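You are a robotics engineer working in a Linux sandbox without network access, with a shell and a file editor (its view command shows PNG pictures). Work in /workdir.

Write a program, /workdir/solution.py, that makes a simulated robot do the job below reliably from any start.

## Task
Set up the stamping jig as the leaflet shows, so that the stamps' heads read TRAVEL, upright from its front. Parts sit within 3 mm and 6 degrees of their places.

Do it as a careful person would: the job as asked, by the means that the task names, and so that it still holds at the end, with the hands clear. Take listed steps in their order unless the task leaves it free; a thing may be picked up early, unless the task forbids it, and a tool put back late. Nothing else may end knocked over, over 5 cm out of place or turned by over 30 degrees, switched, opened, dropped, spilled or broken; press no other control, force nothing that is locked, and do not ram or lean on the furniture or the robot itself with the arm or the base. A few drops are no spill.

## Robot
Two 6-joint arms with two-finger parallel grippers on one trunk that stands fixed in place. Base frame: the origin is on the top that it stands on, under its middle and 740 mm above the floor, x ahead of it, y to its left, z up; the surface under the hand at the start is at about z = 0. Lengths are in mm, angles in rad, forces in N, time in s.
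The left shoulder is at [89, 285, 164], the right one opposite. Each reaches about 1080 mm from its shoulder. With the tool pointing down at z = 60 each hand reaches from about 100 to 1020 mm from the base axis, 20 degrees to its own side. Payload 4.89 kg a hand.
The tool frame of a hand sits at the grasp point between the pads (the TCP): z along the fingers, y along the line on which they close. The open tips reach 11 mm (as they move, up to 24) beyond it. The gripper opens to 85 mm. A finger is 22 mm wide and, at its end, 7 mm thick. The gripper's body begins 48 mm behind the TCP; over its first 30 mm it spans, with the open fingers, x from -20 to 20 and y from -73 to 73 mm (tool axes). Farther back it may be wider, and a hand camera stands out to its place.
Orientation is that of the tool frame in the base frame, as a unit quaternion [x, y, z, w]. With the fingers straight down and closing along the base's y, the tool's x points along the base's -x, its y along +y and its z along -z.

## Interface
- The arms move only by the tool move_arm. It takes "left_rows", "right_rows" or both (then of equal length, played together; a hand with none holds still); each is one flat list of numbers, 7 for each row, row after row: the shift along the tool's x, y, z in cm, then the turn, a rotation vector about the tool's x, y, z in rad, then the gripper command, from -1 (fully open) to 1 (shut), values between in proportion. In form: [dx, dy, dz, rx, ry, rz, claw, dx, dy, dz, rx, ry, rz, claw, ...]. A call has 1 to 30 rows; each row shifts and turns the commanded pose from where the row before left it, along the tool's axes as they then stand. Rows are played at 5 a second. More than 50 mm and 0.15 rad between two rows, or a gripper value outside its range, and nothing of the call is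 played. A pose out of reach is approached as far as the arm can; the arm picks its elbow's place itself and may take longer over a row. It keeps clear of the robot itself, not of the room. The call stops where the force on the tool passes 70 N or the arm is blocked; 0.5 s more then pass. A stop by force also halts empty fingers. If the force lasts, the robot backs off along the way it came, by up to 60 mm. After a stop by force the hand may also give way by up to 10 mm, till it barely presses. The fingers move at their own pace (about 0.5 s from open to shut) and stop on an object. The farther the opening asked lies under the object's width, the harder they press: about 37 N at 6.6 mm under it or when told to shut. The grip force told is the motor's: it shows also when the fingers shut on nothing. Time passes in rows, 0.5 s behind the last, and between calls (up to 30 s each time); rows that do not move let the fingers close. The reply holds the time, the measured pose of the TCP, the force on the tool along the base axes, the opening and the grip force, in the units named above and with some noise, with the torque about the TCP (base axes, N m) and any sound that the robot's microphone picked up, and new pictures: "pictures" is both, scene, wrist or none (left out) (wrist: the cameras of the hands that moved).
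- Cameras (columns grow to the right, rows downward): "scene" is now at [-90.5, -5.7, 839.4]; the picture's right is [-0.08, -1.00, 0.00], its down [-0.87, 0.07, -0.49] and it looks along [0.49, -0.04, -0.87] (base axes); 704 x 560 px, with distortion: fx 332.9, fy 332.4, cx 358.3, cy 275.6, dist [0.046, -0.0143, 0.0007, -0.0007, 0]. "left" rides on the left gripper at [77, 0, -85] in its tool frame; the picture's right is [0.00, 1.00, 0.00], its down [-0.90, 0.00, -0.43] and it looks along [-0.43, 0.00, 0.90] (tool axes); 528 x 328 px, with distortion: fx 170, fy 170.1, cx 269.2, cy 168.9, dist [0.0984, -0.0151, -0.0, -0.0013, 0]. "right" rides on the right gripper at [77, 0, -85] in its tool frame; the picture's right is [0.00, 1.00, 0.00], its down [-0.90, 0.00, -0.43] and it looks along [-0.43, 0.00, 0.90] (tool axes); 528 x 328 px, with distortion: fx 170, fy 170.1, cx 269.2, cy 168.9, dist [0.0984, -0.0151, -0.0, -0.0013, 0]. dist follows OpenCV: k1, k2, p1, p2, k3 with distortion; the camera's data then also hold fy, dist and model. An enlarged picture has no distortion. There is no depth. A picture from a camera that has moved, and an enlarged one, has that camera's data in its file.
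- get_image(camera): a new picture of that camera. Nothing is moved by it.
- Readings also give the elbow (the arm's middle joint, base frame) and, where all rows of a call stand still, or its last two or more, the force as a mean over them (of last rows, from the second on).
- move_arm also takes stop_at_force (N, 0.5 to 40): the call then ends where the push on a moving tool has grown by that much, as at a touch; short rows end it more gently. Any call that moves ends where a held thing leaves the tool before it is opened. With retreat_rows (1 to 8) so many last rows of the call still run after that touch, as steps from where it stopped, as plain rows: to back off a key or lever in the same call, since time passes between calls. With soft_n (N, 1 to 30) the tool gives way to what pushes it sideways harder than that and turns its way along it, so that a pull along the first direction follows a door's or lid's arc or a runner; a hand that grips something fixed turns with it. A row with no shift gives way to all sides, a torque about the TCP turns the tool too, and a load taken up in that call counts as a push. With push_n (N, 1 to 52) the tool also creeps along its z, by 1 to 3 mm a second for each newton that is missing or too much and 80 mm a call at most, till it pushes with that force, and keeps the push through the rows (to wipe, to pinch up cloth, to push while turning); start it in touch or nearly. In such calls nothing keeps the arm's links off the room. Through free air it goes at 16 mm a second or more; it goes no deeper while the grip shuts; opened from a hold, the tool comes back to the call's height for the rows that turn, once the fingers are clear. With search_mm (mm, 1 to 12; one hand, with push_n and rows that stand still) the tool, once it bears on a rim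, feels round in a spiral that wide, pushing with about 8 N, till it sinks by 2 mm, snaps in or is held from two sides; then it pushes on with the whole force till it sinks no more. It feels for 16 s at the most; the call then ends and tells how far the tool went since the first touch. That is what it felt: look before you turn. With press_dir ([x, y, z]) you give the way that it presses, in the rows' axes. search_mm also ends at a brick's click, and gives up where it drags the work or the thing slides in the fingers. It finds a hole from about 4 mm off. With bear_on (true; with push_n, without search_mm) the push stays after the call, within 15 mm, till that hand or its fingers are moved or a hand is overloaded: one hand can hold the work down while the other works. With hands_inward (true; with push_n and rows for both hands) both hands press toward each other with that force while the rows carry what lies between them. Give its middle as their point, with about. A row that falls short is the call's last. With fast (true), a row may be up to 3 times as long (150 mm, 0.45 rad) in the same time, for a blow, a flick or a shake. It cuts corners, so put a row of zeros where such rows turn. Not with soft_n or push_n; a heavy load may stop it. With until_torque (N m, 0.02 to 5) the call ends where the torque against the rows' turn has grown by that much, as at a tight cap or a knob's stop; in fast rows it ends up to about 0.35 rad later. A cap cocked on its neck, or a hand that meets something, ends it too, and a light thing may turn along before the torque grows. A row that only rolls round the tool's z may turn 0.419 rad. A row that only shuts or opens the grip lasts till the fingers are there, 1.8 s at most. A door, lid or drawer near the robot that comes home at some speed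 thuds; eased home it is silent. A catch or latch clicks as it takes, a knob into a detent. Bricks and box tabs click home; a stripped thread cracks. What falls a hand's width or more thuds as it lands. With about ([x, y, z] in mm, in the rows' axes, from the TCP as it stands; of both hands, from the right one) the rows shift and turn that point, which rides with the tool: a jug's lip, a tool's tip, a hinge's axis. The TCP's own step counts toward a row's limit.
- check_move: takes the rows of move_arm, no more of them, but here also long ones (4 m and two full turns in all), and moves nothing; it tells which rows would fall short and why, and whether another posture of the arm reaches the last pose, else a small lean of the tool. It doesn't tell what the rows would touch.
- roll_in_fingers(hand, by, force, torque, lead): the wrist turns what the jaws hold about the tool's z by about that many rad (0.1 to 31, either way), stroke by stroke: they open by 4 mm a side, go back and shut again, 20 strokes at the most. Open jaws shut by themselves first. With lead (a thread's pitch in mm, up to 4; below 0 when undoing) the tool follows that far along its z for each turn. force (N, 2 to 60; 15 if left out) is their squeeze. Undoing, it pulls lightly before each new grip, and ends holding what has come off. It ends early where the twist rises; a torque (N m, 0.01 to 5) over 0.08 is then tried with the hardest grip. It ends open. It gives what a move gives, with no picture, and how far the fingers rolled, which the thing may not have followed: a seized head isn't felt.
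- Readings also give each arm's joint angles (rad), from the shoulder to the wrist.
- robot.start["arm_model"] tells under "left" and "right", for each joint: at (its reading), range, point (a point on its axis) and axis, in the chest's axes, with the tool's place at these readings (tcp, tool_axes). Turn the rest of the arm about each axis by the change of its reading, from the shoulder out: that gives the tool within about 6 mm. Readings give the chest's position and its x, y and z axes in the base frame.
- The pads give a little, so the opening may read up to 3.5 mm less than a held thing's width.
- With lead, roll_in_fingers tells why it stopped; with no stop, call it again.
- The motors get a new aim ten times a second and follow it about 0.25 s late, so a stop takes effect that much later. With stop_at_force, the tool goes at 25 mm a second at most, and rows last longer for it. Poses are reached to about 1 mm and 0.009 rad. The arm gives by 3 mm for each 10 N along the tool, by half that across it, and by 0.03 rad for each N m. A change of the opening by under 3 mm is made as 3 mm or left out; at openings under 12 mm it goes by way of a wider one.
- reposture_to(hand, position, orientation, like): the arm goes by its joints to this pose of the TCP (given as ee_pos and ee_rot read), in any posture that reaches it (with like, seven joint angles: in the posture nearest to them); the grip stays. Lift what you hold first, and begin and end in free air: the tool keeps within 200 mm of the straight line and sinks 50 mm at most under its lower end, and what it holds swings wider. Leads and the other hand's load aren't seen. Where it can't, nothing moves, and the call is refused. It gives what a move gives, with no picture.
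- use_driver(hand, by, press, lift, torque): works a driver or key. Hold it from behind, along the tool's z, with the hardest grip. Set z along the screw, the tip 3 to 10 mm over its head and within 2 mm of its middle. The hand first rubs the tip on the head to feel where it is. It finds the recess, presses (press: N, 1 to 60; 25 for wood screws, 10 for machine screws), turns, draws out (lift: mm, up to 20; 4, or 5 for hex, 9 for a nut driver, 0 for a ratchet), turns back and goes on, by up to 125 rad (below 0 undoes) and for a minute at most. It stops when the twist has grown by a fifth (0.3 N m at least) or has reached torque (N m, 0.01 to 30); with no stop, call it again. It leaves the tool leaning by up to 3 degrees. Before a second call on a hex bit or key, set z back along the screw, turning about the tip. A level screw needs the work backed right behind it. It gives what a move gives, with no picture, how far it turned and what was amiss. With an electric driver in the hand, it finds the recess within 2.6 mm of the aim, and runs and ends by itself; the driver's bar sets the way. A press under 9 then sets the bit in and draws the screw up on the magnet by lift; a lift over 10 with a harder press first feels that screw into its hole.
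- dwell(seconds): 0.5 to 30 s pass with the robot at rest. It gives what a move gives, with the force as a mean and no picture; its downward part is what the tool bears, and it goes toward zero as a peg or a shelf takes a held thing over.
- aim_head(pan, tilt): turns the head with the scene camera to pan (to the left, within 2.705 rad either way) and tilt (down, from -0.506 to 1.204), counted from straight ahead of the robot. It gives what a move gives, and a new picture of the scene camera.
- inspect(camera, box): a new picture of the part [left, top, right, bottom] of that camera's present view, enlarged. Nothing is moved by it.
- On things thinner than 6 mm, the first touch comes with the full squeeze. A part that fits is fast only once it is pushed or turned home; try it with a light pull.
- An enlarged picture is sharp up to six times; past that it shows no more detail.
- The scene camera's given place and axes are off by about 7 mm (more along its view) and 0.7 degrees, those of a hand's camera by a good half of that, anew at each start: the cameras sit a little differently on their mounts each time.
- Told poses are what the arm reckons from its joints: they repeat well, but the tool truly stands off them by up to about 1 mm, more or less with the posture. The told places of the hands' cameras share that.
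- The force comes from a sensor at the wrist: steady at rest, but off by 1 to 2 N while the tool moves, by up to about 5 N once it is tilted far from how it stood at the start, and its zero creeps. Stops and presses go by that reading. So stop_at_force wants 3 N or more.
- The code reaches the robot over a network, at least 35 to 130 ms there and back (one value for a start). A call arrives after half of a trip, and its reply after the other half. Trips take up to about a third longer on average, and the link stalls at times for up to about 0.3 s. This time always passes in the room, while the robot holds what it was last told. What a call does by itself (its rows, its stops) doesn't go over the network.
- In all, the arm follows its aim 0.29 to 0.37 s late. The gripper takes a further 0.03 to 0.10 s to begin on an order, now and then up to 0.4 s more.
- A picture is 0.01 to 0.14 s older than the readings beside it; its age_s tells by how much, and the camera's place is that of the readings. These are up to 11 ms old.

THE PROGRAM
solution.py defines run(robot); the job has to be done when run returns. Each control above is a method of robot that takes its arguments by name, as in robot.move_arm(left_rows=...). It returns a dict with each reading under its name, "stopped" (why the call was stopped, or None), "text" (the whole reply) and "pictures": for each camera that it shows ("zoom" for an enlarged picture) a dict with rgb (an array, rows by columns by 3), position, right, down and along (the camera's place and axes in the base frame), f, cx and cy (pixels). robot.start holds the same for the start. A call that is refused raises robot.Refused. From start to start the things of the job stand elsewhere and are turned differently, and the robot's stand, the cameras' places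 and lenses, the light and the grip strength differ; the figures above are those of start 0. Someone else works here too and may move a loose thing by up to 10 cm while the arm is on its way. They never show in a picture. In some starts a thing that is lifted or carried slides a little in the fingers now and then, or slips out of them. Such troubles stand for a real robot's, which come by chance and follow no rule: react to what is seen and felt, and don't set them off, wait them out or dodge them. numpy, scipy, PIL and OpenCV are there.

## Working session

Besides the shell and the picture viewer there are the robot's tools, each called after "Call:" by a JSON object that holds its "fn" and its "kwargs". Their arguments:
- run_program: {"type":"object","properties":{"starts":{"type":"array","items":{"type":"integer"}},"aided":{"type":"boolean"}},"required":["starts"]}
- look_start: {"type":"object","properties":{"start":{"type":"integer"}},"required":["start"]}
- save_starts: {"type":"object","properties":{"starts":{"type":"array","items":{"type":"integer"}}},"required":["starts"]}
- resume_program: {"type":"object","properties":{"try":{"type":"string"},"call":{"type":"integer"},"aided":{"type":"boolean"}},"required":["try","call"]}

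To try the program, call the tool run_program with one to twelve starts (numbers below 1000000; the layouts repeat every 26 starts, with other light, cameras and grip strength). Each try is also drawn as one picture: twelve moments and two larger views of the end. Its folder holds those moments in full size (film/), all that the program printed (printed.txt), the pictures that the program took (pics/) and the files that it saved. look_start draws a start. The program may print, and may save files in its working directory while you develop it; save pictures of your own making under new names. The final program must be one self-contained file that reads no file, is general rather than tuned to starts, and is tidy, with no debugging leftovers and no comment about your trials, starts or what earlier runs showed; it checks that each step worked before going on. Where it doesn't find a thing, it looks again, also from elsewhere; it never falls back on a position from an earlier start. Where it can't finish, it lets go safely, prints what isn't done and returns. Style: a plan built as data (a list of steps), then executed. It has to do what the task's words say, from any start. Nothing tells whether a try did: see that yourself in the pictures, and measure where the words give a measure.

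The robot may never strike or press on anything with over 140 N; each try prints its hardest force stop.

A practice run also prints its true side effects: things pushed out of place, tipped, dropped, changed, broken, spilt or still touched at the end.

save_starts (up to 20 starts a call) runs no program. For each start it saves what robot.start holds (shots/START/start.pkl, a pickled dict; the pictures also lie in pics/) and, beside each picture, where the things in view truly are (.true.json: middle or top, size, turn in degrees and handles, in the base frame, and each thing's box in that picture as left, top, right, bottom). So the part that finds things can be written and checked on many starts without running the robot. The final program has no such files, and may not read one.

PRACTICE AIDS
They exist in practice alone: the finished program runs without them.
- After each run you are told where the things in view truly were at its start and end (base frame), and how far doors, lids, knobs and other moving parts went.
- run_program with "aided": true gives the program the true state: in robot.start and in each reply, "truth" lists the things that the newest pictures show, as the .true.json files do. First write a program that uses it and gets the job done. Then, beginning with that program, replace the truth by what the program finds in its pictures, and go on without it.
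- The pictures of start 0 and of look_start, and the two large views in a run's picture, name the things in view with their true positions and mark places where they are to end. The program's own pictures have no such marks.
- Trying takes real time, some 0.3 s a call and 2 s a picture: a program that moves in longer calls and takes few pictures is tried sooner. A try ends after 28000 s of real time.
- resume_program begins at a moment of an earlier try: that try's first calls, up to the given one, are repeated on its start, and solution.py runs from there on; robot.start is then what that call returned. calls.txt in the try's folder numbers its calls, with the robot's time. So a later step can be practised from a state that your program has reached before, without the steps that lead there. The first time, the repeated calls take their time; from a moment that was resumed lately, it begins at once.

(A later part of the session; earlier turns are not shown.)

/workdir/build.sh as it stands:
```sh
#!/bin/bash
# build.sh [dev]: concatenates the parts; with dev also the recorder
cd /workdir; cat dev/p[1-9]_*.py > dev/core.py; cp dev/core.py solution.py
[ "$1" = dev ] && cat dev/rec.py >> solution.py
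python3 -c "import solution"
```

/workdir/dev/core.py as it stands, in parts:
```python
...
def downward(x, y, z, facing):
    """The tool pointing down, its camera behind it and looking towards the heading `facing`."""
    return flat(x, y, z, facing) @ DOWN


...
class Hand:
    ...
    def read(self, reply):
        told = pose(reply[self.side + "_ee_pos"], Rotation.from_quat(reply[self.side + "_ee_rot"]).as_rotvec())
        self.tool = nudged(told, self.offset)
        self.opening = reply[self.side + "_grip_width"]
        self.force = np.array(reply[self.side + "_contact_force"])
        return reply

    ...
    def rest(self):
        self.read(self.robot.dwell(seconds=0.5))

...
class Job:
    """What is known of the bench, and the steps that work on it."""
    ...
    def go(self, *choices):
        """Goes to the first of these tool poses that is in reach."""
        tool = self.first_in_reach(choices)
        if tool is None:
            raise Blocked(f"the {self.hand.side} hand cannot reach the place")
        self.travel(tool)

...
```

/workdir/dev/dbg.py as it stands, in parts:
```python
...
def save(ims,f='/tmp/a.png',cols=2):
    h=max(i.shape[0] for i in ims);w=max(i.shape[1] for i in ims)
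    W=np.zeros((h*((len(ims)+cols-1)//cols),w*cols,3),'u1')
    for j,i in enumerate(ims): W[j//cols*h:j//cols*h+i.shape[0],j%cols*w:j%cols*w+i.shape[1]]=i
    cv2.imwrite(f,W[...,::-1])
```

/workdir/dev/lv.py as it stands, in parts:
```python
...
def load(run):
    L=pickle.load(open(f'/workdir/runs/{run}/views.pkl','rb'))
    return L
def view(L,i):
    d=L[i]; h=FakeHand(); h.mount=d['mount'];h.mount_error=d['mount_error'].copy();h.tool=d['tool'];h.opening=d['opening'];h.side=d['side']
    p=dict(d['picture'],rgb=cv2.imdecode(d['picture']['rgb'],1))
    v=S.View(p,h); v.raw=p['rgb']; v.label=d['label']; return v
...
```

View /tmp/ends_76.png

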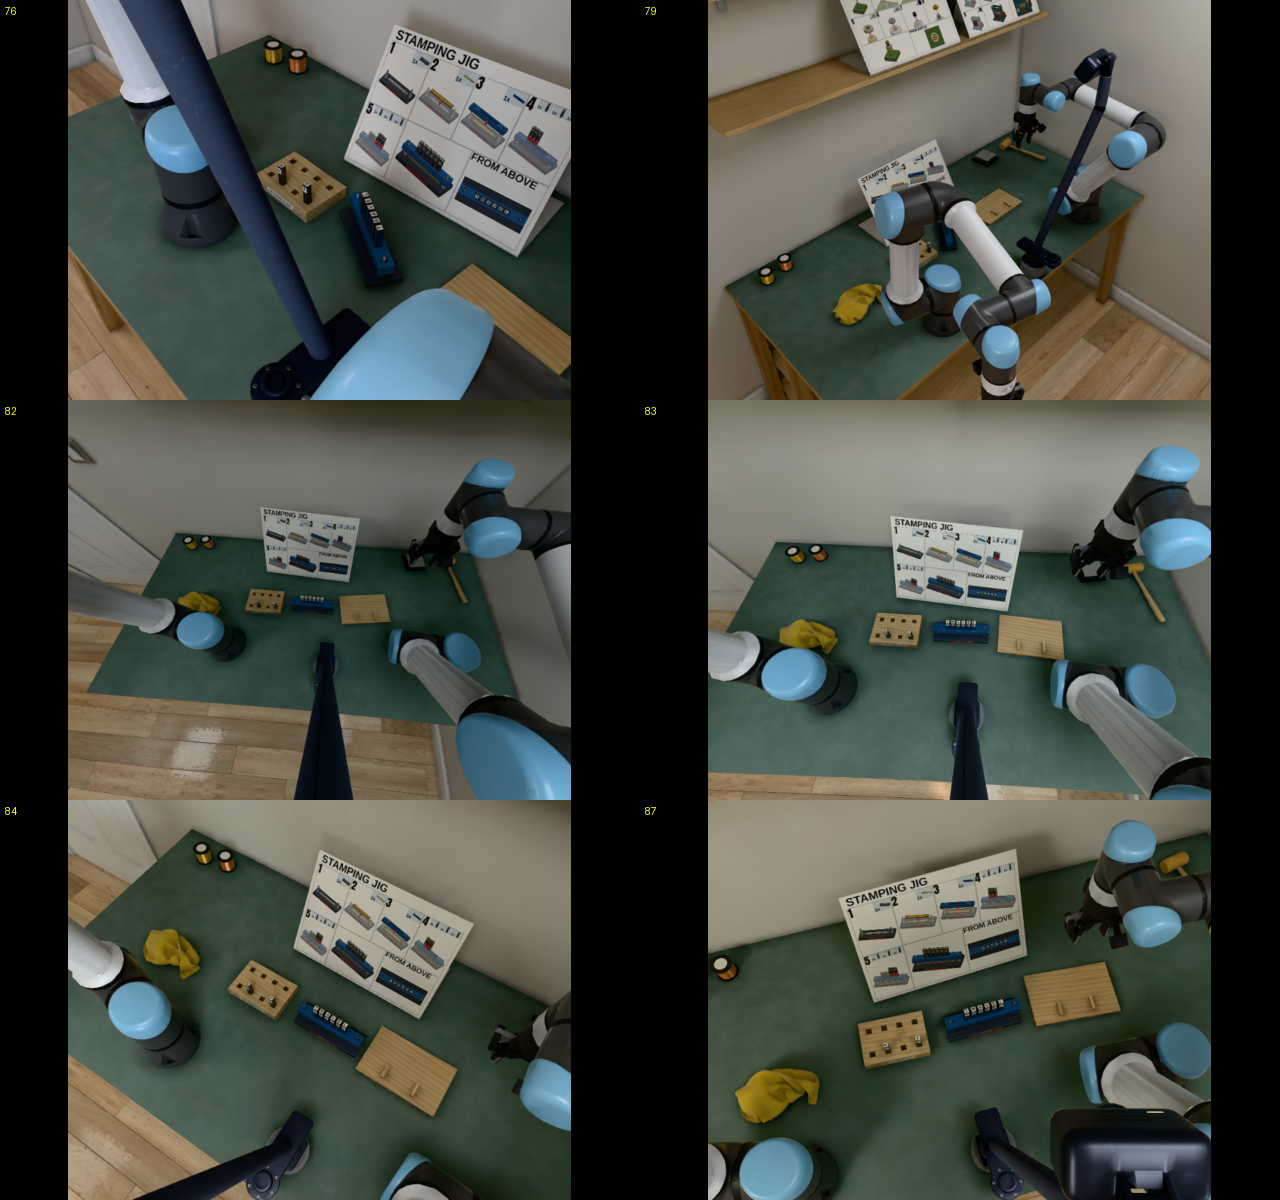

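View /tmp/ends_77.png

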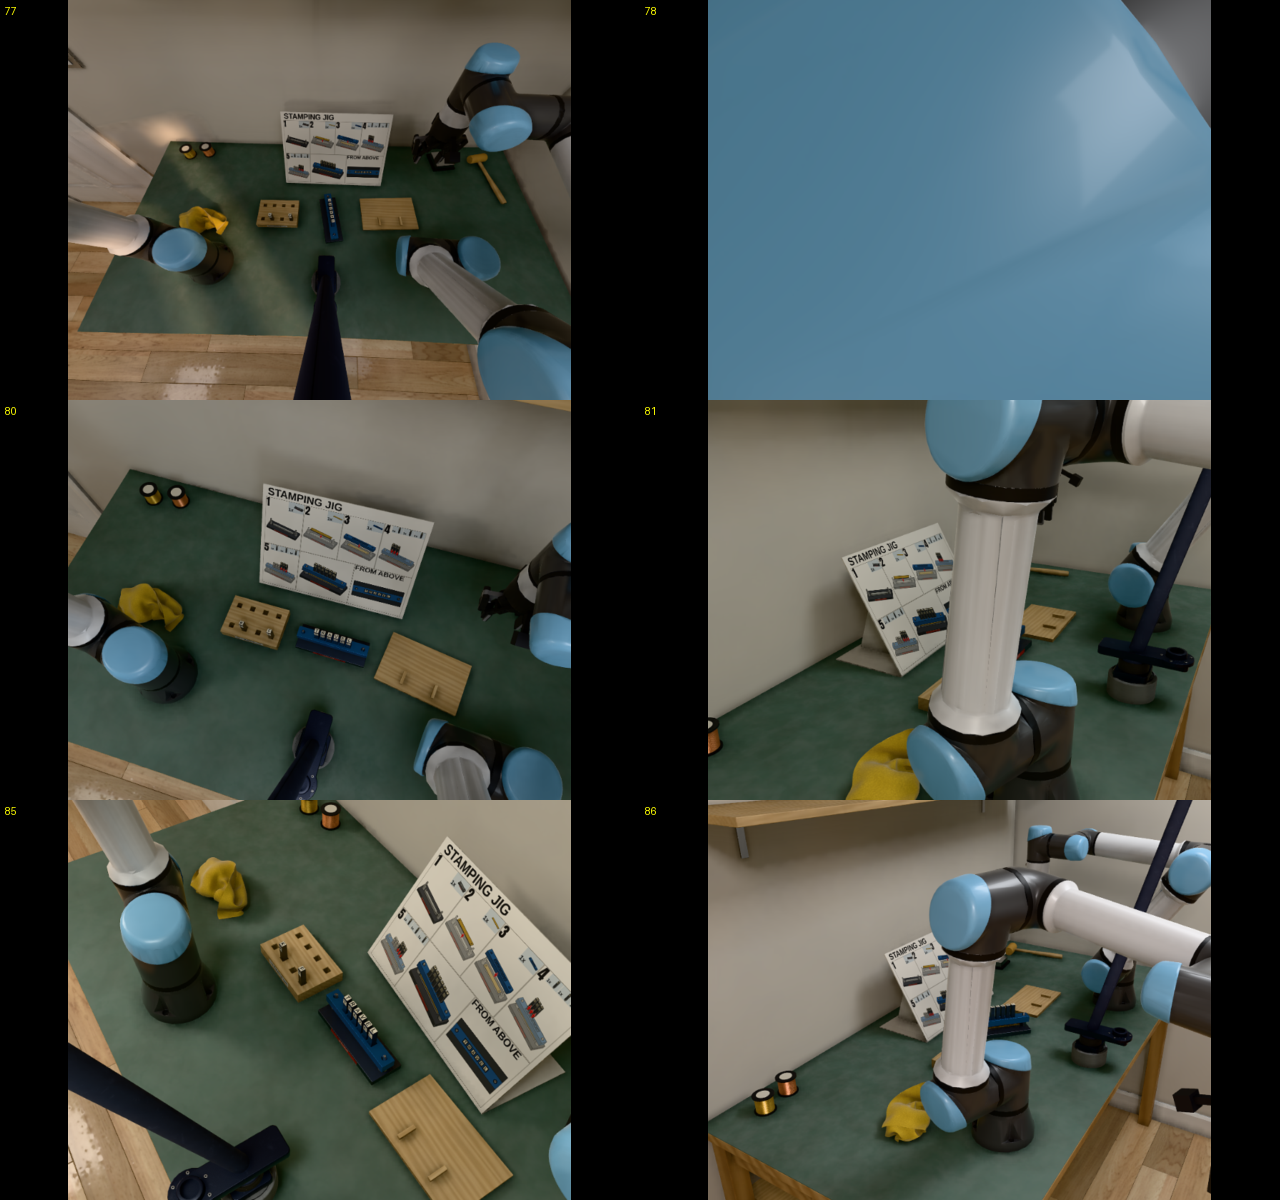

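```bash
cd /workdir && ls runs/056_start79/pics | tail -30; ls runs/056_start79/pics | wc -l; tail -20 runs/056_start79/calls.txt | cut -c1-150
```

```text
392_zoom.json
392_zoom.png
403_zoom.json
403_zoom.png
412_zoom.json
412_zoom.png
422_zoom.json
422_zoom.png
423_zoom.json
423_zoom.png
424_zoom.json
424_zoom.png
444_zoom.json
444_zoom.png
448_zoom.json
448_zoom.png
449_zoom.json
449_zoom.png
454_zoom.json
454_zoom.png
455_zoom.json
455_zoom.png
456_zoom.json
456_zoom.png
457_zoom.json
457_zoom.png
458_zoom.json
458_zoom.png
459_zoom.json
459_zoom.png
190
401 460.0 s move_arm
402 461.4 s move_arm
403 461.5 s inspect
404 461.6 s check_move
405 463.0 s move_arm
406 464.1 s dwell
407 464.1 s inspect
408 464.1 s inspect
409 464.6 s check_move
410 466.6 s move_arm
411 467.7 s dwell
412 467.7 s inspect
413 467.8 s inspect
414 467.9 s inspect
415 467.9 s inspect
416 468.0 s inspect
417 468.1 s inspect
418 468.2 s check_move
419 471.4 s move_arm
420 472.5 s dwell
```

```bash
cd /workdir && cat > dev/spares.py <<'EOF'
"""Shows, for each start, the latest picture of the program in which both spare places of the rack are in view."""
import sys, glob, json, numpy as np
from PIL import Image, ImageDraw
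def show(pre, s, K, F):
    best=None
    for f in sorted(glob.glob(f'/workdir/runs/{pre}_start{s}/pics/*.json')):
        if 'true' in f: continue
        d=json.load(open(f))
        try: im=Image.open(f[:-5]+'.png')
        except Exception: continue
        if 'position' not in d: continue
        P=np.array(d['position']); R=np.array([d['right'],d['down'],d['along']])
        uv=[]
        for p in (K,F):
            c=R@(np.array([*p,70])-P)
            if c[2]<=0: break
            uv.append((d['cx']+d.get('f',d.get('fx'))*c[0]/c[2], d['cy']+d.get('f',d.get('fx'))*c[1]/c[2]))
        if len(uv)==2 and all(10<u<im.size[0]-10 and 10<v<im.size[1]-10 for u,v in uv):
            best=(f,im,uv)
    return best
args=sys.argv[2:]
M=Image.new('RGB',(1280,400*((len(args)+1)//2)))
for i,a in enumerate(args):
    s,kx,ky=a.split(','); K=(float(kx),float(ky)); F=(K[0],K[1]-76)
    b=show(sys.argv[1],s,K,F)
    if not b: print(s,'none'); continue
    f,im,uv=b; im=im.convert('RGB'); D=ImageDraw.Draw(im)
    n=len(glob.glob(f'/workdir/runs/{sys.argv[1]}_start{s}/pics/*.png'))
    last=sorted(glob.glob(f'/workdir/runs/{sys.argv[1]}_start{s}/pics/*.png'))[-1]
    print(s,f.split('/')[-1],'last',last.split('/')[-1])
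    for u,v in uv: D.ellipse([u-30,v-30,u+30,v+30],outline='red')
    im.thumbnail((640,400)); ImageDraw.Draw(im).text((5,5),s,fill='yellow')
    M.paste(im,((i%2)*640,(i//2)*400))
M.save('/tmp/a.png')
EOF
python3 dev/spares.py 056 78,230,219 79,330,319 81,280,219 86,280,219
```

```text
78 208_zoom.json last 444_zoom.png
79 261_zoom.json last 459_zoom.png
81 198_zoom.json last 455_zoom.png
86 186_zoom.json last 445_zoom.png
```

View /tmp/a.png

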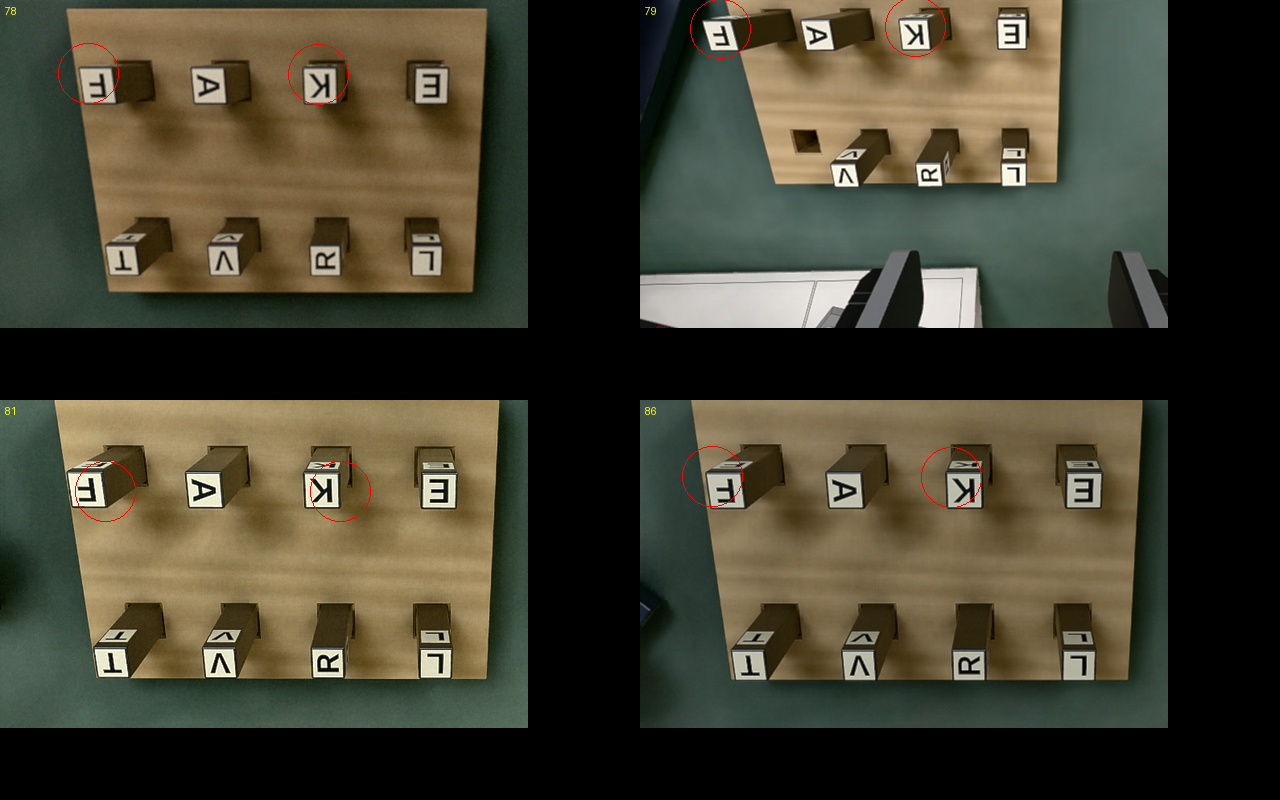

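```bash
cd /workdir && cat > dev/peek.py <<'EOF'
def run(robot):
    seen = {}
    def note(reply):
        for t in reply.get("truth") or []:
            seen[t.get("name")] = t
    note(robot.get_image(camera="scene"))
    note(robot.aim_head(pan=0.5, tilt=1.1))
    for name, t in seen.items():
        if "stamp" in name or "tag" in name:
            print(name, {k: v for k, v in t.items() if k in ("middle", "turn", "turn_deg", "turned")})
EOF
cp dev/peek.py solution.py; for s in 78 79 81 86; do tail -1 runs/056_start$s/calls.txt; done
```

```text
402 499.4 s dwell
420 472.5 s dwell
414 488.4 s dwell
405 496.3 s dwell
```

Call:
{"fn": "resume_program", "kwargs": {"try": "056_start79", "call": 420, "aided": true}}

```text
start 79: the program crashed; ended at 473 s after 2 calls; force stops 0; side effects: none; picture: runs/057_start79/film.png
truly, at the start (base frame, mm): stamping jig middle [375.0, 110.0, 31.0], turned -35.0 degrees; long brass tag middle [325.0, -175.0, 20.0], turned -89.0 degrees; stamp guide middle [419.0, -241.0, 20.0], turned -108.0 degrees; letter e stamp middle [330.0, 357.0, 39.0], turned -90.0 degrees; letter a stamp middle [330.0, 281.0, 39.0], turned 0.0 degrees; letter l stamp middle [390.0, 357.0, 39.0], turned -90.0 degrees; letter r stamp middle [390.0, 319.0, 39.0], turned -180.0 degrees; letter v stamp middle [390.0, 281.0, 39.0], turned -90.0 degrees; letter t stamp middle [390.0, 243.0, 39.0], turned -90.0 degrees; stamping jig leaflet middle [591.0, 121.0, 133.0], turned -89.0 degrees; letter k stamp middle [330.0, 319.0, 39.0], turned -90.0 degrees; stamp rack middle [360.0, 300.0, 14.0], turned -90.0 degrees; letter f stamp middle [330.0, 243.0, 39.0], turned -90.0 degrees; jig parts board middle [363.0, -174.0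, 10.0], turned -89.0 degrees; duster middle [318.0, 599.0, 23.0], its own corners [[354.0, 623.0, 1.0], [297.0, 682.0, 1.0], [340.0, 688.0, 28.0], [269.0, 519.0, 1.0]], 18% lying open
truly, at the end (base frame, mm): stamping jig middle [375.0, 110.0, 31.0], turned -35.0 degrees; long brass tag middle [375.0, 110.0, 26.0], turned -35.0 degrees; stamp guide middle [375.0, 109.0, 44.0], turned -35.0 degrees; letter e stamp middle [396.0, 94.0, 62.0], turned -35.0 degrees; letter a stamp middle [368.0, 114.0, 62.0], turned -35.0 degrees; letter l stamp middle [410.0, 85.0, 62.0], turned -35.0 degrees; letter r stamp middle [355.0, 124.0, 62.0], turned -35.0 degrees; letter v stamp middle [382.0, 104.0, 62.0], turned -35.0 degrees; letter t stamp middle [340.0, 133.0, 62.0], turned -35.0 degrees; jig parts board middle [363.0, -174.0, 10.0], turned -89.0 degrees; stamping block middle [650.0, -420.0, 15.0], turned -82.0 degrees
Traceback (most recent call last):
  File "solution.py", line 7, in run
    note(robot.aim_head(pan=0.5, tilt=1.1))
         ~~~~~~~~~~~~~~^^^^^^^^^^^^^^^^^^^
Refused: no such method
```

```bash
cd /workdir && grep -n "aim_head" dev/core.py; cat > dev/peek.py <<'EOF'


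def run(robot):
    job = Job(robot)
    seen = {}
    job.hand.rest()
    for y in (150, 300):
        job.go(downward(380, y, 260, 0))
        reply = robot.get_image(camera="right")
        for t in reply.get("truth") or []:
            seen[t.get("name")] = t
    for name, t in seen.items():
        if name and ("letter k" in name or "letter f" in name or "rack" in name):
            print(name, {k: v for k, v in t.items() if k not in ("name", "box", "size")})
EOF
cat dev/core.py dev/peek.py > solution.py; grep -n "def __init__" -A14 dev/p6_job.py | head -40; grep -n "def go" -A14 dev/p6_job.py
```

```text
74:    def __init__(self, robot):
75-        self.hands = {side: Hand(robot, side) for side in ("right", "left")}
76-        self.hand = self.hands["right"]
77-        self.jig = None
78-        self.fitted = []
79-        self.last_seen = {}
80-        self.astray = None      # about where the present stamp is, once it is out of both the rack and the hand
81-        self.blocks = 0         # how often something was in the way of the hand for the present part
82-        self.misses = 0         # and how often it was not where it had been seen
83-        self.handled = set()    # the parts that have been gripped
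84-        self.part = None        # the last of them
85-        self.held = None        # its kind, while it is in the fingers
86-        self.grip = None        # and its pose in the tool frame
87-        self.left_at = None     # its pose when it was let go
88-
135:    def go(self, *choices):
136-        """Goes to the first of these tool poses that is in reach."""
137-        tool = self.first_in_reach(choices)
138-        if tool is None:
139-            raise Blocked(f"the {self.hand.side} hand cannot reach the place")
140-        self.travel(tool)
141-
142-    @staticmethod
143-    def over_rack(rack):
144-        return [flat(*rack[:2, 3], 175, facing) @ flat(50, 0, 0) @ DOWN for facing in (0, -0.8, 0.8, -1.6, 1.6, 3.1)]
145-
146-    def viewpoints(self, where, aside=38.0):
147-        """Tool poses that look along a thing from a little to one side, the handiest first."""
148-        poses, spots = [], [(0, aside, 0), (50, aside, 0), (-50, aside, 0), (0, 0, math.pi / 2)]
149-        for rank, (along, across, turn) in enumerate(spots):
```

Call:
{"fn": "resume_program", "kwargs": {"try": "056_start79", "call": 420, "aided": true}}

```text
start 79: the program crashed; ended at 472 s after 0 calls; force stops 0; side effects: none; picture: runs/058_start79/film.png
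truly, at the start (base frame, mm): stamping jig middle [375.0, 110.0, 31.0], turned -35.0 degrees; long brass tag middle [325.0, -175.0, 20.0], turned -89.0 degrees; stamp guide middle [419.0, -241.0, 20.0], turned -108.0 degrees; letter e stamp middle [330.0, 357.0, 39.0], turned -90.0 degrees; letter a stamp middle [330.0, 281.0, 39.0], turned 0.0 degrees; letter l stamp middle [390.0, 357.0, 39.0], turned -90.0 degrees; letter r stamp middle [390.0, 319.0, 39.0], turned -180.0 degrees; letter v stamp middle [390.0, 281.0, 39.0], turned -90.0 degrees; letter t stamp middle [390.0, 243.0, 39.0], turned -90.0 degrees; stamping jig leaflet middle [591.0, 121.0, 133.0], turned -89.0 degrees; letter k stamp middle [330.0, 319.0, 39.0], turned -90.0 degrees; stamp rack middle [360.0, 300.0, 14.0], turned -90.0 degrees; letter f stamp middle [330.0, 243.0, 39.0], turned -90.0 degrees; jig parts board middle [363.0, -174.0, 10.0], turned -89.0 degrees; duster middle [318.0, 599.0, 23.0], its own corners [[354.0, 623.0, 1.0], [297.0, 682.0, 1.0], [340.0, 688.0, 28.0], [269.0, 519.0, 1.0]], 18% lying open
truly, at the end (base frame, mm): stamping jig middle [375.0, 110.0, 31.0], turned -35.0 degrees; long brass tag middle [375.0, 110.0, 26.0], turned -35.0 degrees; stamp guide middle [375.0, 109.0, 44.0], turned -35.0 degrees; letter e stamp middle [396.0, 94.0, 62.0], turned -35.0 degrees; letter a stamp middle [368.0, 114.0, 62.0], turned -35.0 degrees; letter l stamp middle [410.0, 85.0, 62.0], turned -35.0 degrees; letter r stamp middle [355.0, 124.0, 62.0], turned -35.0 degrees; letter v stamp middle [382.0, 104.0, 62.0], turned -35.0 degrees; letter t stamp middle [340.0, 133.0, 62.0], turned -35.0 degrees; jig parts board middle [363.0, -174.0, 10.0], turned -89.0 degrees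; stamping block middle [650.0, -420.0, 15.0], turned -82.0 degrees
Traceback (most recent call last):
  File "solution.py", line 1933, in run
    job = Job(robot)
  File "solution.py", line 1140, in __init__
    self.hands = {side: Hand(robot, side) for side in ("right", "left")}
                        ~~~~^^^^^^^^^^^^^
  File "solution.py", line 923, in __init__
    self.lens = robot.start["pictures"][side]
                ~~~~~~~~~~~~~~~~~~~~~~~^^^^^^
KeyError: 'right'
```

```bash
cd /workdir && sed -n 915,935p dev/core.py && python3 - <<'EOF'
p='/workdir/dev/peek.py'
s=open(p).read()
s=s.replace("    job = Job(robot)\n","    for side in ('left', 'right'):\n        robot.start['pictures'][side] = robot.get_image(camera=side)['pictures'][side]\n    job = Job(robot)\n")
open(p,'w').write(s)
EOF
cat dev/core.py dev/peek.py > solution.py
```

```text
        self.outward = 1 if side == "left" else -1
        model = robot.start["arm_model"][side]
        self.foot = np.array(model["point"][0][:2])
        self.sidestep = abs(np.subtract(model["tcp"], model["point"][0]) @ model["axis"][1])
        self.claw = -1.0
        self.offset = np.zeros(6)   # from the tool's told pose to the one that goes with its camera's told pose
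        self.read(robot.start)
        self.aim = self.tool
        self.lens = robot.start["pictures"][side]
        self.mount = inverse(self.tool) @ camera_pose(self.lens)
        self.mount_error = np.eye(4)
        self.calibrated = False

    def read(self, reply):
        told = pose(reply[self.side + "_ee_pos"], Rotation.from_quat(reply[self.side + "_ee_rot"]).as_rotvec())
        self.tool = nudged(told, self.offset)
        self.opening = reply[self.side + "_grip_width"]
        self.force = np.array(reply[self.side + "_contact_force"])
        return reply

    def distance(self, position):
```

Call:
{"fn": "resume_program", "kwargs": {"try": "056_start79", "call": 420, "aided": true}}

```text
start 79: the program ran to its end; ended at 481 s after 11 calls; force stops 0; side effects: none; picture: runs/059_start79/film.png
truly, at the start (base frame, mm): stamping jig middle [375.0, 110.0, 31.0], turned -35.0 degrees; long brass tag middle [325.0, -175.0, 20.0], turned -89.0 degrees; stamp guide middle [419.0, -241.0, 20.0], turned -108.0 degrees; letter e stamp middle [330.0, 357.0, 39.0], turned -90.0 degrees; letter a stamp middle [330.0, 281.0, 39.0], turned 0.0 degrees; letter l stamp middle [390.0, 357.0, 39.0], turned -90.0 degrees; letter r stamp middle [390.0, 319.0, 39.0], turned -180.0 degrees; letter v stamp middle [390.0, 281.0, 39.0], turned -90.0 degrees; letter t stamp middle [390.0, 243.0, 39.0], turned -90.0 degrees; stamping jig leaflet middle [591.0, 121.0, 133.0], turned -89.0 degrees; letter k stamp middle [330.0, 319.0, 39.0], turned -90.0 degrees; stamp rack middle [360.0, 300.0, 14.0], turned -90.0 degrees; letter f stamp middle [330.0, 243.0, 39.0], turned -90.0 degrees; jig parts board middle [363.0, -174.0, 10.0], turned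 -89.0 degrees; duster middle [318.0, 599.0, 23.0], its own corners [[354.0, 623.0, 1.0], [297.0, 682.0, 1.0], [340.0, 688.0, 28.0], [269.0, 519.0, 1.0]], 18% lying open
truly, at the end (base frame, mm): stamping jig middle [375.0, 110.0, 31.0], turned -35.0 degrees; stamp guide middle [375.0, 109.0, 44.0], turned -35.0 degrees; letter e stamp middle [396.0, 94.0, 62.0], turned -35.0 degrees; letter a stamp middle [368.0, 114.0, 62.0], turned -35.0 degrees; letter l stamp middle [410.0, 85.0, 62.0], turned -35.0 degrees; letter r stamp middle [355.0, 124.0, 62.0], turned -35.0 degrees; letter v stamp middle [382.0, 104.0, 62.0], turned -35.0 degrees; letter t stamp middle [340.0, 133.0, 62.0], turned -35.0 degrees; letter k stamp middle [331.0, 320.0, 39.0], turned -90.0 degrees; letter f stamp middle [331.0, 244.0, 39.0], turned -90.0 degrees; stamp rack middle [361.0, 301.0, 14.0], turned -90.0 degrees; stamping jig leaflet middle [591.0, 121.0, 133.0], turned -89.0 degrees; duster middle [318.0, 599.0, 23.0], its own corners [[354.0, 623.0, 1.0], [297.0, 682.0, 1.0], [340.0, 688.0, 28.0], [269.0, 519.0, 1.0]], 18% lying open
letter f stamp {'centre': [331.0, 244.0, 39.0], 'yaw': -90.0, 'tilt': 0, 'foot_top_z': [4.0, 74.0]}
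letter k stamp {'centre': [331.0, 320.0, 39.0], 'yaw': -90.0, 'tilt': 0, 'foot_top_z': [4.0, 74.0]}
stamp rack {'centre': [361.0, 301.0, 14.0], 'yaw': -90.0, 'tilt': 0, 'foot_top_z': [0.0, 28.0]}
```

Call:
{"fn": "resume_program", "kwargs": {"try": "056_start78", "call": 402, "aided": true}}

```text
start 78: the program ran to its end; ended at 509 s after 11 calls; force stops 0; side effects: none; picture: runs/060_start78/film.png
truly, at the start (base frame, mm): stamping jig middle [241.0, -8.0, 31.0], turned 140.0 degrees; long brass tag middle [225.0, -240.0, 20.0], turned -101.0 degrees; stamp guide middle [297.0, -254.0, 20.0], turned -101.0 degrees; letter e stamp middle [230.0, 257.0, 39.0], turned -90.0 degrees; letter a stamp middle [230.0, 181.0, 39.0], turned 0.0 degrees; letter l stamp middle [290.0, 257.0, 39.0], turned -90.0 degrees; letter r stamp middle [290.0, 219.0, 39.0], turned -180.0 degrees; letter v stamp middle [290.0, 181.0, 39.0], turned -90.0 degrees; letter t stamp middle [290.0, 143.0, 39.0], turned -90.0 degrees; stamping jig leaflet middle [484.0, -27.0, 133.0], turned -91.0 degrees; letter k stamp middle [230.0, 219.0, 39.0], turned -90.0 degrees; stamp rack middle [260.0, 200.0, 14.0], turned -90.0 degrees; letter f stamp middle [230.0, 143.0, 39.0], turned -90.0 degrees; copper wire spool middle [575.0, 575.0, 24.0], turned 90.0 degrees; duster middle [218.0, 499.0, 23.0], its own corners [[254.0, 523.0, 1.0], [197.0, 582.0, 1.0], [240.0, 588.0, 28.0], [169.0, 419.0, 1.0]], 18% lying open; jig parts board middle [262.0, -247.0, 10.0], turned -101.0 degrees
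truly, at the end (base frame, mm): stamping jig middle [241.0, -8.0, 31.0], turned 140.0 degrees; long brass tag middle [241.0, -7.0, 26.0], turned -40.0 degrees; stamp guide middle [241.0, -7.0, 44.0], turned -40.0 degrees; letter e stamp middle [221.0, 10.0, 62.0], turned 140.0 degrees; letter a stamp middle [248.0, -13.0, 62.0], turned 140.0 degrees; letter l stamp middle [209.0, 20.0, 62.0], turned 140.0 degrees; letter r stamp middle [260.0, -24.0, 62.0], turned 140.0 degrees; letter v stamp middle [234.0, -2.0, 62.0], turned 140.0 degrees; letter t stamp middle [274.0, -35.0, 62.0], turned 140.0 degrees; letter k stamp middle [230.0, 219.0, 39.0], turned -90.0 degrees; stamp rack middle [260.0, 200.0, 14.0], turned -90.0 degrees; letter f stamp middle [230.0, 143.0, 39.0], turned -90.0 degrees; duster middle [218.0, 499.0, 23.0], its own corners [[254.0, 523.0, 1.0], [197.0, 582.0, 1.0], [240.0, 588.0, 28.0], [169.0, 419.0, 1.0]], 18% lying open; stamping jig leaflet middle [484.0, -27.0, 133.0], turned -91.0 degrees; copper wire spool middle [575.0, 575.0, 24.0], turned 90.0 degrees
letter f stamp {'centre': [230.0, 143.0, 39.0], 'yaw': -90.0, 'tilt': 0, 'foot_top_z': [4.0, 74.0]}
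letter k stamp {'centre': [230.0, 219.0, 39.0], 'yaw': -90.0, 'tilt': 0, 'foot_top_z': [4.0, 74.0]}
stamp rack {'centre': [260.0, 200.0, 14.0], 'yaw': -90.0, 'tilt': 0, 'foot_top_z': [0.0, 28.0]}
```

Call:
{"fn": "resume_program", "kwargs": {"try": "056_start81", "call": 414, "aided": true}}

```text
start 81: the program ran to its end; ended at 498 s after 11 calls; force stops 0; side effects: none; picture: runs/061_start81/film.png
truly, at the start (base frame, mm): stamping jig middle [310.0, -20.0, 31.0], turned -90.0 degrees; stamp guide middle [362.0, -240.0, 20.0], turned 124.0 degrees; letter e stamp middle [280.0, 257.0, 39.0], turned -90.0 degrees; letter a stamp middle [280.0, 181.0, 39.0], turned 0.0 degrees; letter l stamp middle [340.0, 257.0, 39.0], turned -90.0 degrees; letter r stamp middle [340.0, 219.0, 39.0], turned -180.0 degrees; letter v stamp middle [340.0, 181.0, 39.0], turned -90.0 degrees; letter t stamp middle [340.0, 143.0, 39.0], turned -90.0 degrees; stamping jig leaflet middle [570.0, -19.0, 133.0], turned -89.0 degrees; copper wire spool middle [625.0, 575.0, 24.0], turned 90.0 degrees; letter k stamp middle [280.0, 219.0, 39.0], turned -90.0 degrees; duster middle [268.0, 499.0, 23.0], its own corners [[304.0, 523.0, 1.0], [247.0, 582.0, 1.0], [290.0, 588.0, 28.0], [219.0, 419.0, 1.0]], 18% lying open; stamp rack middle [310.0, 200.0, 14.0], turned -90.0 degrees; brass wire spool middle [610.0, 660.0, 24.0], turned 90.0 degrees; letter f stamp middle [280.0, 143.0, 39.0], turned -90.0 degrees; jig parts board middle [311.0, -269.0, 10.0], turned -88.0 degrees
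truly, at the end (base frame, mm): stamping jig middle [310.0, -20.0, 31.0], turned -90.0 degrees; stamp guide middle [310.0, -19.0, 44.0], turned 90.0 degrees; letter e stamp middle [310.0, -45.0, 62.0], turned -90.0 degrees; letter a stamp middle [310.0, -11.0, 62.0], turned -90.0 degrees; letter r stamp middle [311.0, 6.0, 62.0], turned -90.0 degrees; letter v stamp middle [310.0, -28.0, 62.0], turned -90.0 degrees; letter t stamp middle [310.0, 23.0, 62.0], turned -90.0 degrees; letter k stamp middle [280.0, 219.0, 39.0], turned -90.0 degrees; stamp rack middle [310.0, 200.0, 14.0], turned -90.0 degrees; letter f stamp middle [280.0, 143.0, 39.0], turned -90.0 degrees; duster middle [268.0, 499.0, 23.0], its own corners [[304.0, 523.0, 1.0], [247.0, 582.0, 1.0], [290.0, 588.0, 28.0], [219.0, 419.0, 1.0]], 18% lying open; stamping jig leaflet middle [570.0, -19.0, 133.0], turned -89.0 degrees; copper wire spool middle [625.0, 575.0, 24.0], turned 90.0 degrees
letter f stamp {'centre': [280.0, 143.0, 39.0], 'yaw': -90.0, 'tilt': 0, 'foot_top_z': [4.0, 74.0]}
letter k stamp {'centre': [280.0, 219.0, 39.0], 'yaw': -90.0, 'tilt': 0, 'foot_top_z': [4.0, 74.0]}
stamp rack {'centre': [310.0, 200.0, 14.0], 'yaw': -90.0, 'tilt': 0, 'foot_top_z': [0.0, 28.0]}
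```

Call:
{"fn": "resume_program", "kwargs": {"try": "056_start86", "call": 405, "aided": true}}

```text
start 86: the program ran to its end; ended at 506 s after 11 calls; force stops 0; side effects: none; picture: runs/062_start86/film.png
truly, at the start (base frame, mm): stamping jig middle [300.0, -5.0, 31.0], turned 47.0 degrees; long brass tag middle [275.0, -270.0, 20.0], turned -89.0 degrees; stamp guide middle [372.0, -245.0, 20.0], turned 105.0 degrees; letter e stamp middle [280.0, 257.0, 39.0], turned -90.0 degrees; letter a stamp middle [280.0, 181.0, 39.0], turned 0.0 degrees; letter l stamp middle [340.0, 257.0, 39.0], turned -90.0 degrees; letter r stamp middle [340.0, 219.0, 39.0], turned -180.0 degrees; letter v stamp middle [340.0, 181.0, 39.0], turned -90.0 degrees; letter t stamp middle [340.0, 143.0, 39.0], turned -90.0 degrees; stamping jig leaflet middle [554.0, -39.0, 133.0], turned -90.0 degrees; copper wire spool middle [625.0, 575.0, 24.0], turned 90.0 degrees; brass wire spool middle [610.0, 660.0, 24.0], turned 90.0 degrees; jig parts board middle [313.0, -269.0, 10.0], turned -89.0 degrees; letter k stamp middle [280.0, 219.0, 39.0], turned -90.0 degrees; stamp rack middle [310.0, 200.0, 14.0], turned -90.0 degrees; duster middle [268.0, 499.0, 23.0], its own corners [[304.0, 523.0, 1.0], [247.0, 582.0, 1.0], [290.0, 588.0, 28.0], [219.0, 419.0, 1.0]], 18% lying open
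truly, at the end (base frame, mm): stamping jig middle [300.0, -5.0, 31.0], turned 47.0 degrees; long brass tag middle [300.0, -4.0, 26.0], turned -133.0 degrees; stamp guide middle [300.0, -4.0, 44.0], turned -133.0 degrees; letter e stamp middle [317.0, 14.0, 62.0], turned 47.0 degrees; letter a stamp middle [294.0, -11.0, 62.0], turned 47.0 degrees; letter l stamp middle [329.0, 27.0, 62.0], turned 47.0 degrees; letter r stamp middle [282.0, -23.0, 62.0], turned 47.0 degrees; letter v stamp middle [305.0, 2.0, 62.0], turned 47.0 degrees; letter t stamp middle [270.0, -36.0, 62.0], turned 47.0 degrees; letter k stamp middle [281.0, 219.0, 39.0], turned -90.0 degrees; stamp rack middle [311.0, 200.0, 14.0], turned -90.0 degrees; letter f stamp middle [280.0, 143.0, 39.0], turned -90.0 degrees; duster middle [268.0, 499.0, 23.0], its own corners [[304.0, 523.0, 1.0], [247.0, 582.0, 1.0], [290.0, 588.0, 28.0], [219.0, 419.0, 1.0]], 18% lying open; stamping jig leaflet middle [554.0, -39.0, 133.0], turned -90.0 degrees; copper wire spool middle [625.0, 575.0, 24.0], turned 90.0 degrees
letter f stamp {'centre': [280.0, 143.0, 39.0], 'yaw': -90.0, 'tilt': 0, 'foot_top_z': [4.0, 74.0]}
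letter k stamp {'centre': [281.0, 219.0, 39.0], 'yaw': -90.0, 'tilt': 0, 'foot_top_z': [4.0, 74.0]}
stamp rack {'centre': [311.0, 200.0, 14.0], 'yaw': -90.0, 'tilt': 0, 'foot_top_z': [0.0, 28.0]}
```

```bash
cd /workdir && ./build.sh && md5sum solution.py final_A.py runs/056_start76/solution.py runs/056_start87/solution.py && grep -c "truth" solution.py; grep -nE "open\(|pickle|\.save\(|imwrite|imread|__file__" solution.py; grep -n "^import\|^from" solution.py; grep -n "print(" solution.py
```

```text
30ed5ae7ddc1fb08b1991e9fd3a9966b  solution.py
30ed5ae7ddc1fb08b1991e9fd3a9966b  final_A.py
30ed5ae7ddc1fb08b1991e9fd3a9966b  runs/056_start76/solution.py
30ed5ae7ddc1fb08b1991e9fd3a9966b  runs/056_start87/solution.py
0
6:import contextlib
7:import itertools
8:import math
9:from dataclasses import dataclass, replace
11:import cv2
12:import numpy as np
13:from scipy.optimize import least_squares
14:from scipy.spatial.transform import Rotation
1864:                print(f"Trying again: {trouble}.")
1926:            print(f"Stopped: {trouble}.")
1927:            print("Not done: " + "; ".join(name for name, _, _ in plan[index:]) + ".")
1929:    print(f"The jig is set up and reads {WORD}.")
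```

```bash
cd /workdir && cat > dev/measure.py <<'EOF'
"""Stamp end poses of the last batch against their seats (numbers copied from the run's reply)."""
import numpy as np
R = {  # start: jig x, y, yaw; guide x, y, yaw; then E A L R V T as x, y, yaw
76: [(251,145,61),(251,144,-119),(264,166,60),(247,137,60),(272,181,61),(239,122,61),(256,152,61),(231,107,60)],
77: [(242,-13,10),(243,-13,10),(268,-9,10),(234,-15,10),(285,-6,9),(217,-17,10),(251,-12,10),(201,-21,9)],
78: [(241,-8,140),(241,-7,-40),(221,10,140),(248,-13,140),(209,20,140),(260,-24,140),(234,-2,140),(274,-35,140)],
79: [(375,110,-35),(375,109,-35),(396,94,-35),(368,114,-35),(410,85,-35),(355,124,-35),(382,104,-35),(340,133,-35)],
80: [(260,30,-90),(259,30,-90),(259,4,-90),(259,39,-90),(259,-12,-90),(259,56,-90),(260,22,-90),(260,73,-90)],
81: [(310,-20,-90),(310,-19,90),(310,-45,-90),(310,-11,-90),(310,-62,-91),(311,6,-90),(310,-28,-90),(310,23,-90)],
82: [(260,80,-90),(260,80,90),(259,54,-90),(260,88,-90),(259,37,-90),(260,105,-90),(260,71,-90),(260,122,-90)],
83: [(260,30,-90),(260,30,-90),(260,4,-90),(260,38,-90),(261,-13,-90),(260,55,-90),(260,22,-90),(260,72,-90)],
84: [(310,80,-90),(309,80,90),(309,54,-91),(310,88,-90),(309,37,-90),(310,105,-90),(310,71,-91),(310,122,-90)],
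85: [(310,130,-90),(309,130,-90),(309,105,-90),(309,139,-90),(309,88,-90),(310,156,-90),(309,122,-90),(310,173,-90)],
86: [(300,-5,47),(300,-4,-133),(317,14,47),(294,-11,47),(329,27,47),(282,-23,47),(305,2,47),(270,-36,47)],
87: [(310,-70,-90),(310,-70,-90),(310,-95,-90),(310,-61,-90),(310,-113,-90),(310,-45,-90),(310,-78,-90),(310,-28,-90)]}
for s, (j, g, *st) in R.items():
    u = np.array([np.cos(np.radians(j[2])), np.sin(np.radians(j[2]))])
    d = [np.hypot(g[0]-j[0], g[1]-j[1])]; a = [abs((g[2]-j[2]+90) % 180-90)]
    for c, p in zip("EALRVT", st):
        d.append(np.linalg.norm(np.array(p[:2])-j[:2]-u*(-42.5+17*"TRAVEL".index(c)))); a.append(abs((p[2]-j[2]+180) % 360-180))
    print(s, f"worst {max(d):.1f} mm, {max(a)} deg")
EOF
python3 dev/measure.py; grep -c slipped runs/056_start*/printed.txt
```

```text
76 worst 1.5 mm, 1 deg
77 worst 1.2 mm, 1 deg
78 worst 1.7 mm, 0 deg
79 worst 1.4 mm, 0 deg
80 worst 1.1 mm, 0 deg
81 worst 1.1 mm, 1 deg
82 worst 1.1 mm, 0 deg
83 worst 1.1 mm, 0 deg
84 worst 1.1 mm, 1 deg
85 worst 1.1 mm, 0 deg
86 worst 1.1 mm, 0 deg
87 worst 0.5 mm, 0 deg
runs/056_start76/printed.txt:2
runs/056_start77/printed.txt:0
runs/056_start78/printed.txt:0
runs/056_start79/printed.txt:1
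runs/056_start80/printed.txt:0
runs/056_start81/printed.txt:0
runs/056_start82/printed.txt:1
runs/056_start83/printed.txt:1
runs/056_start84/printed.txt:1
runs/056_start85/printed.txt:0
runs/056_start86/printed.txt:0
runs/056_start87/printed.txt:1
```

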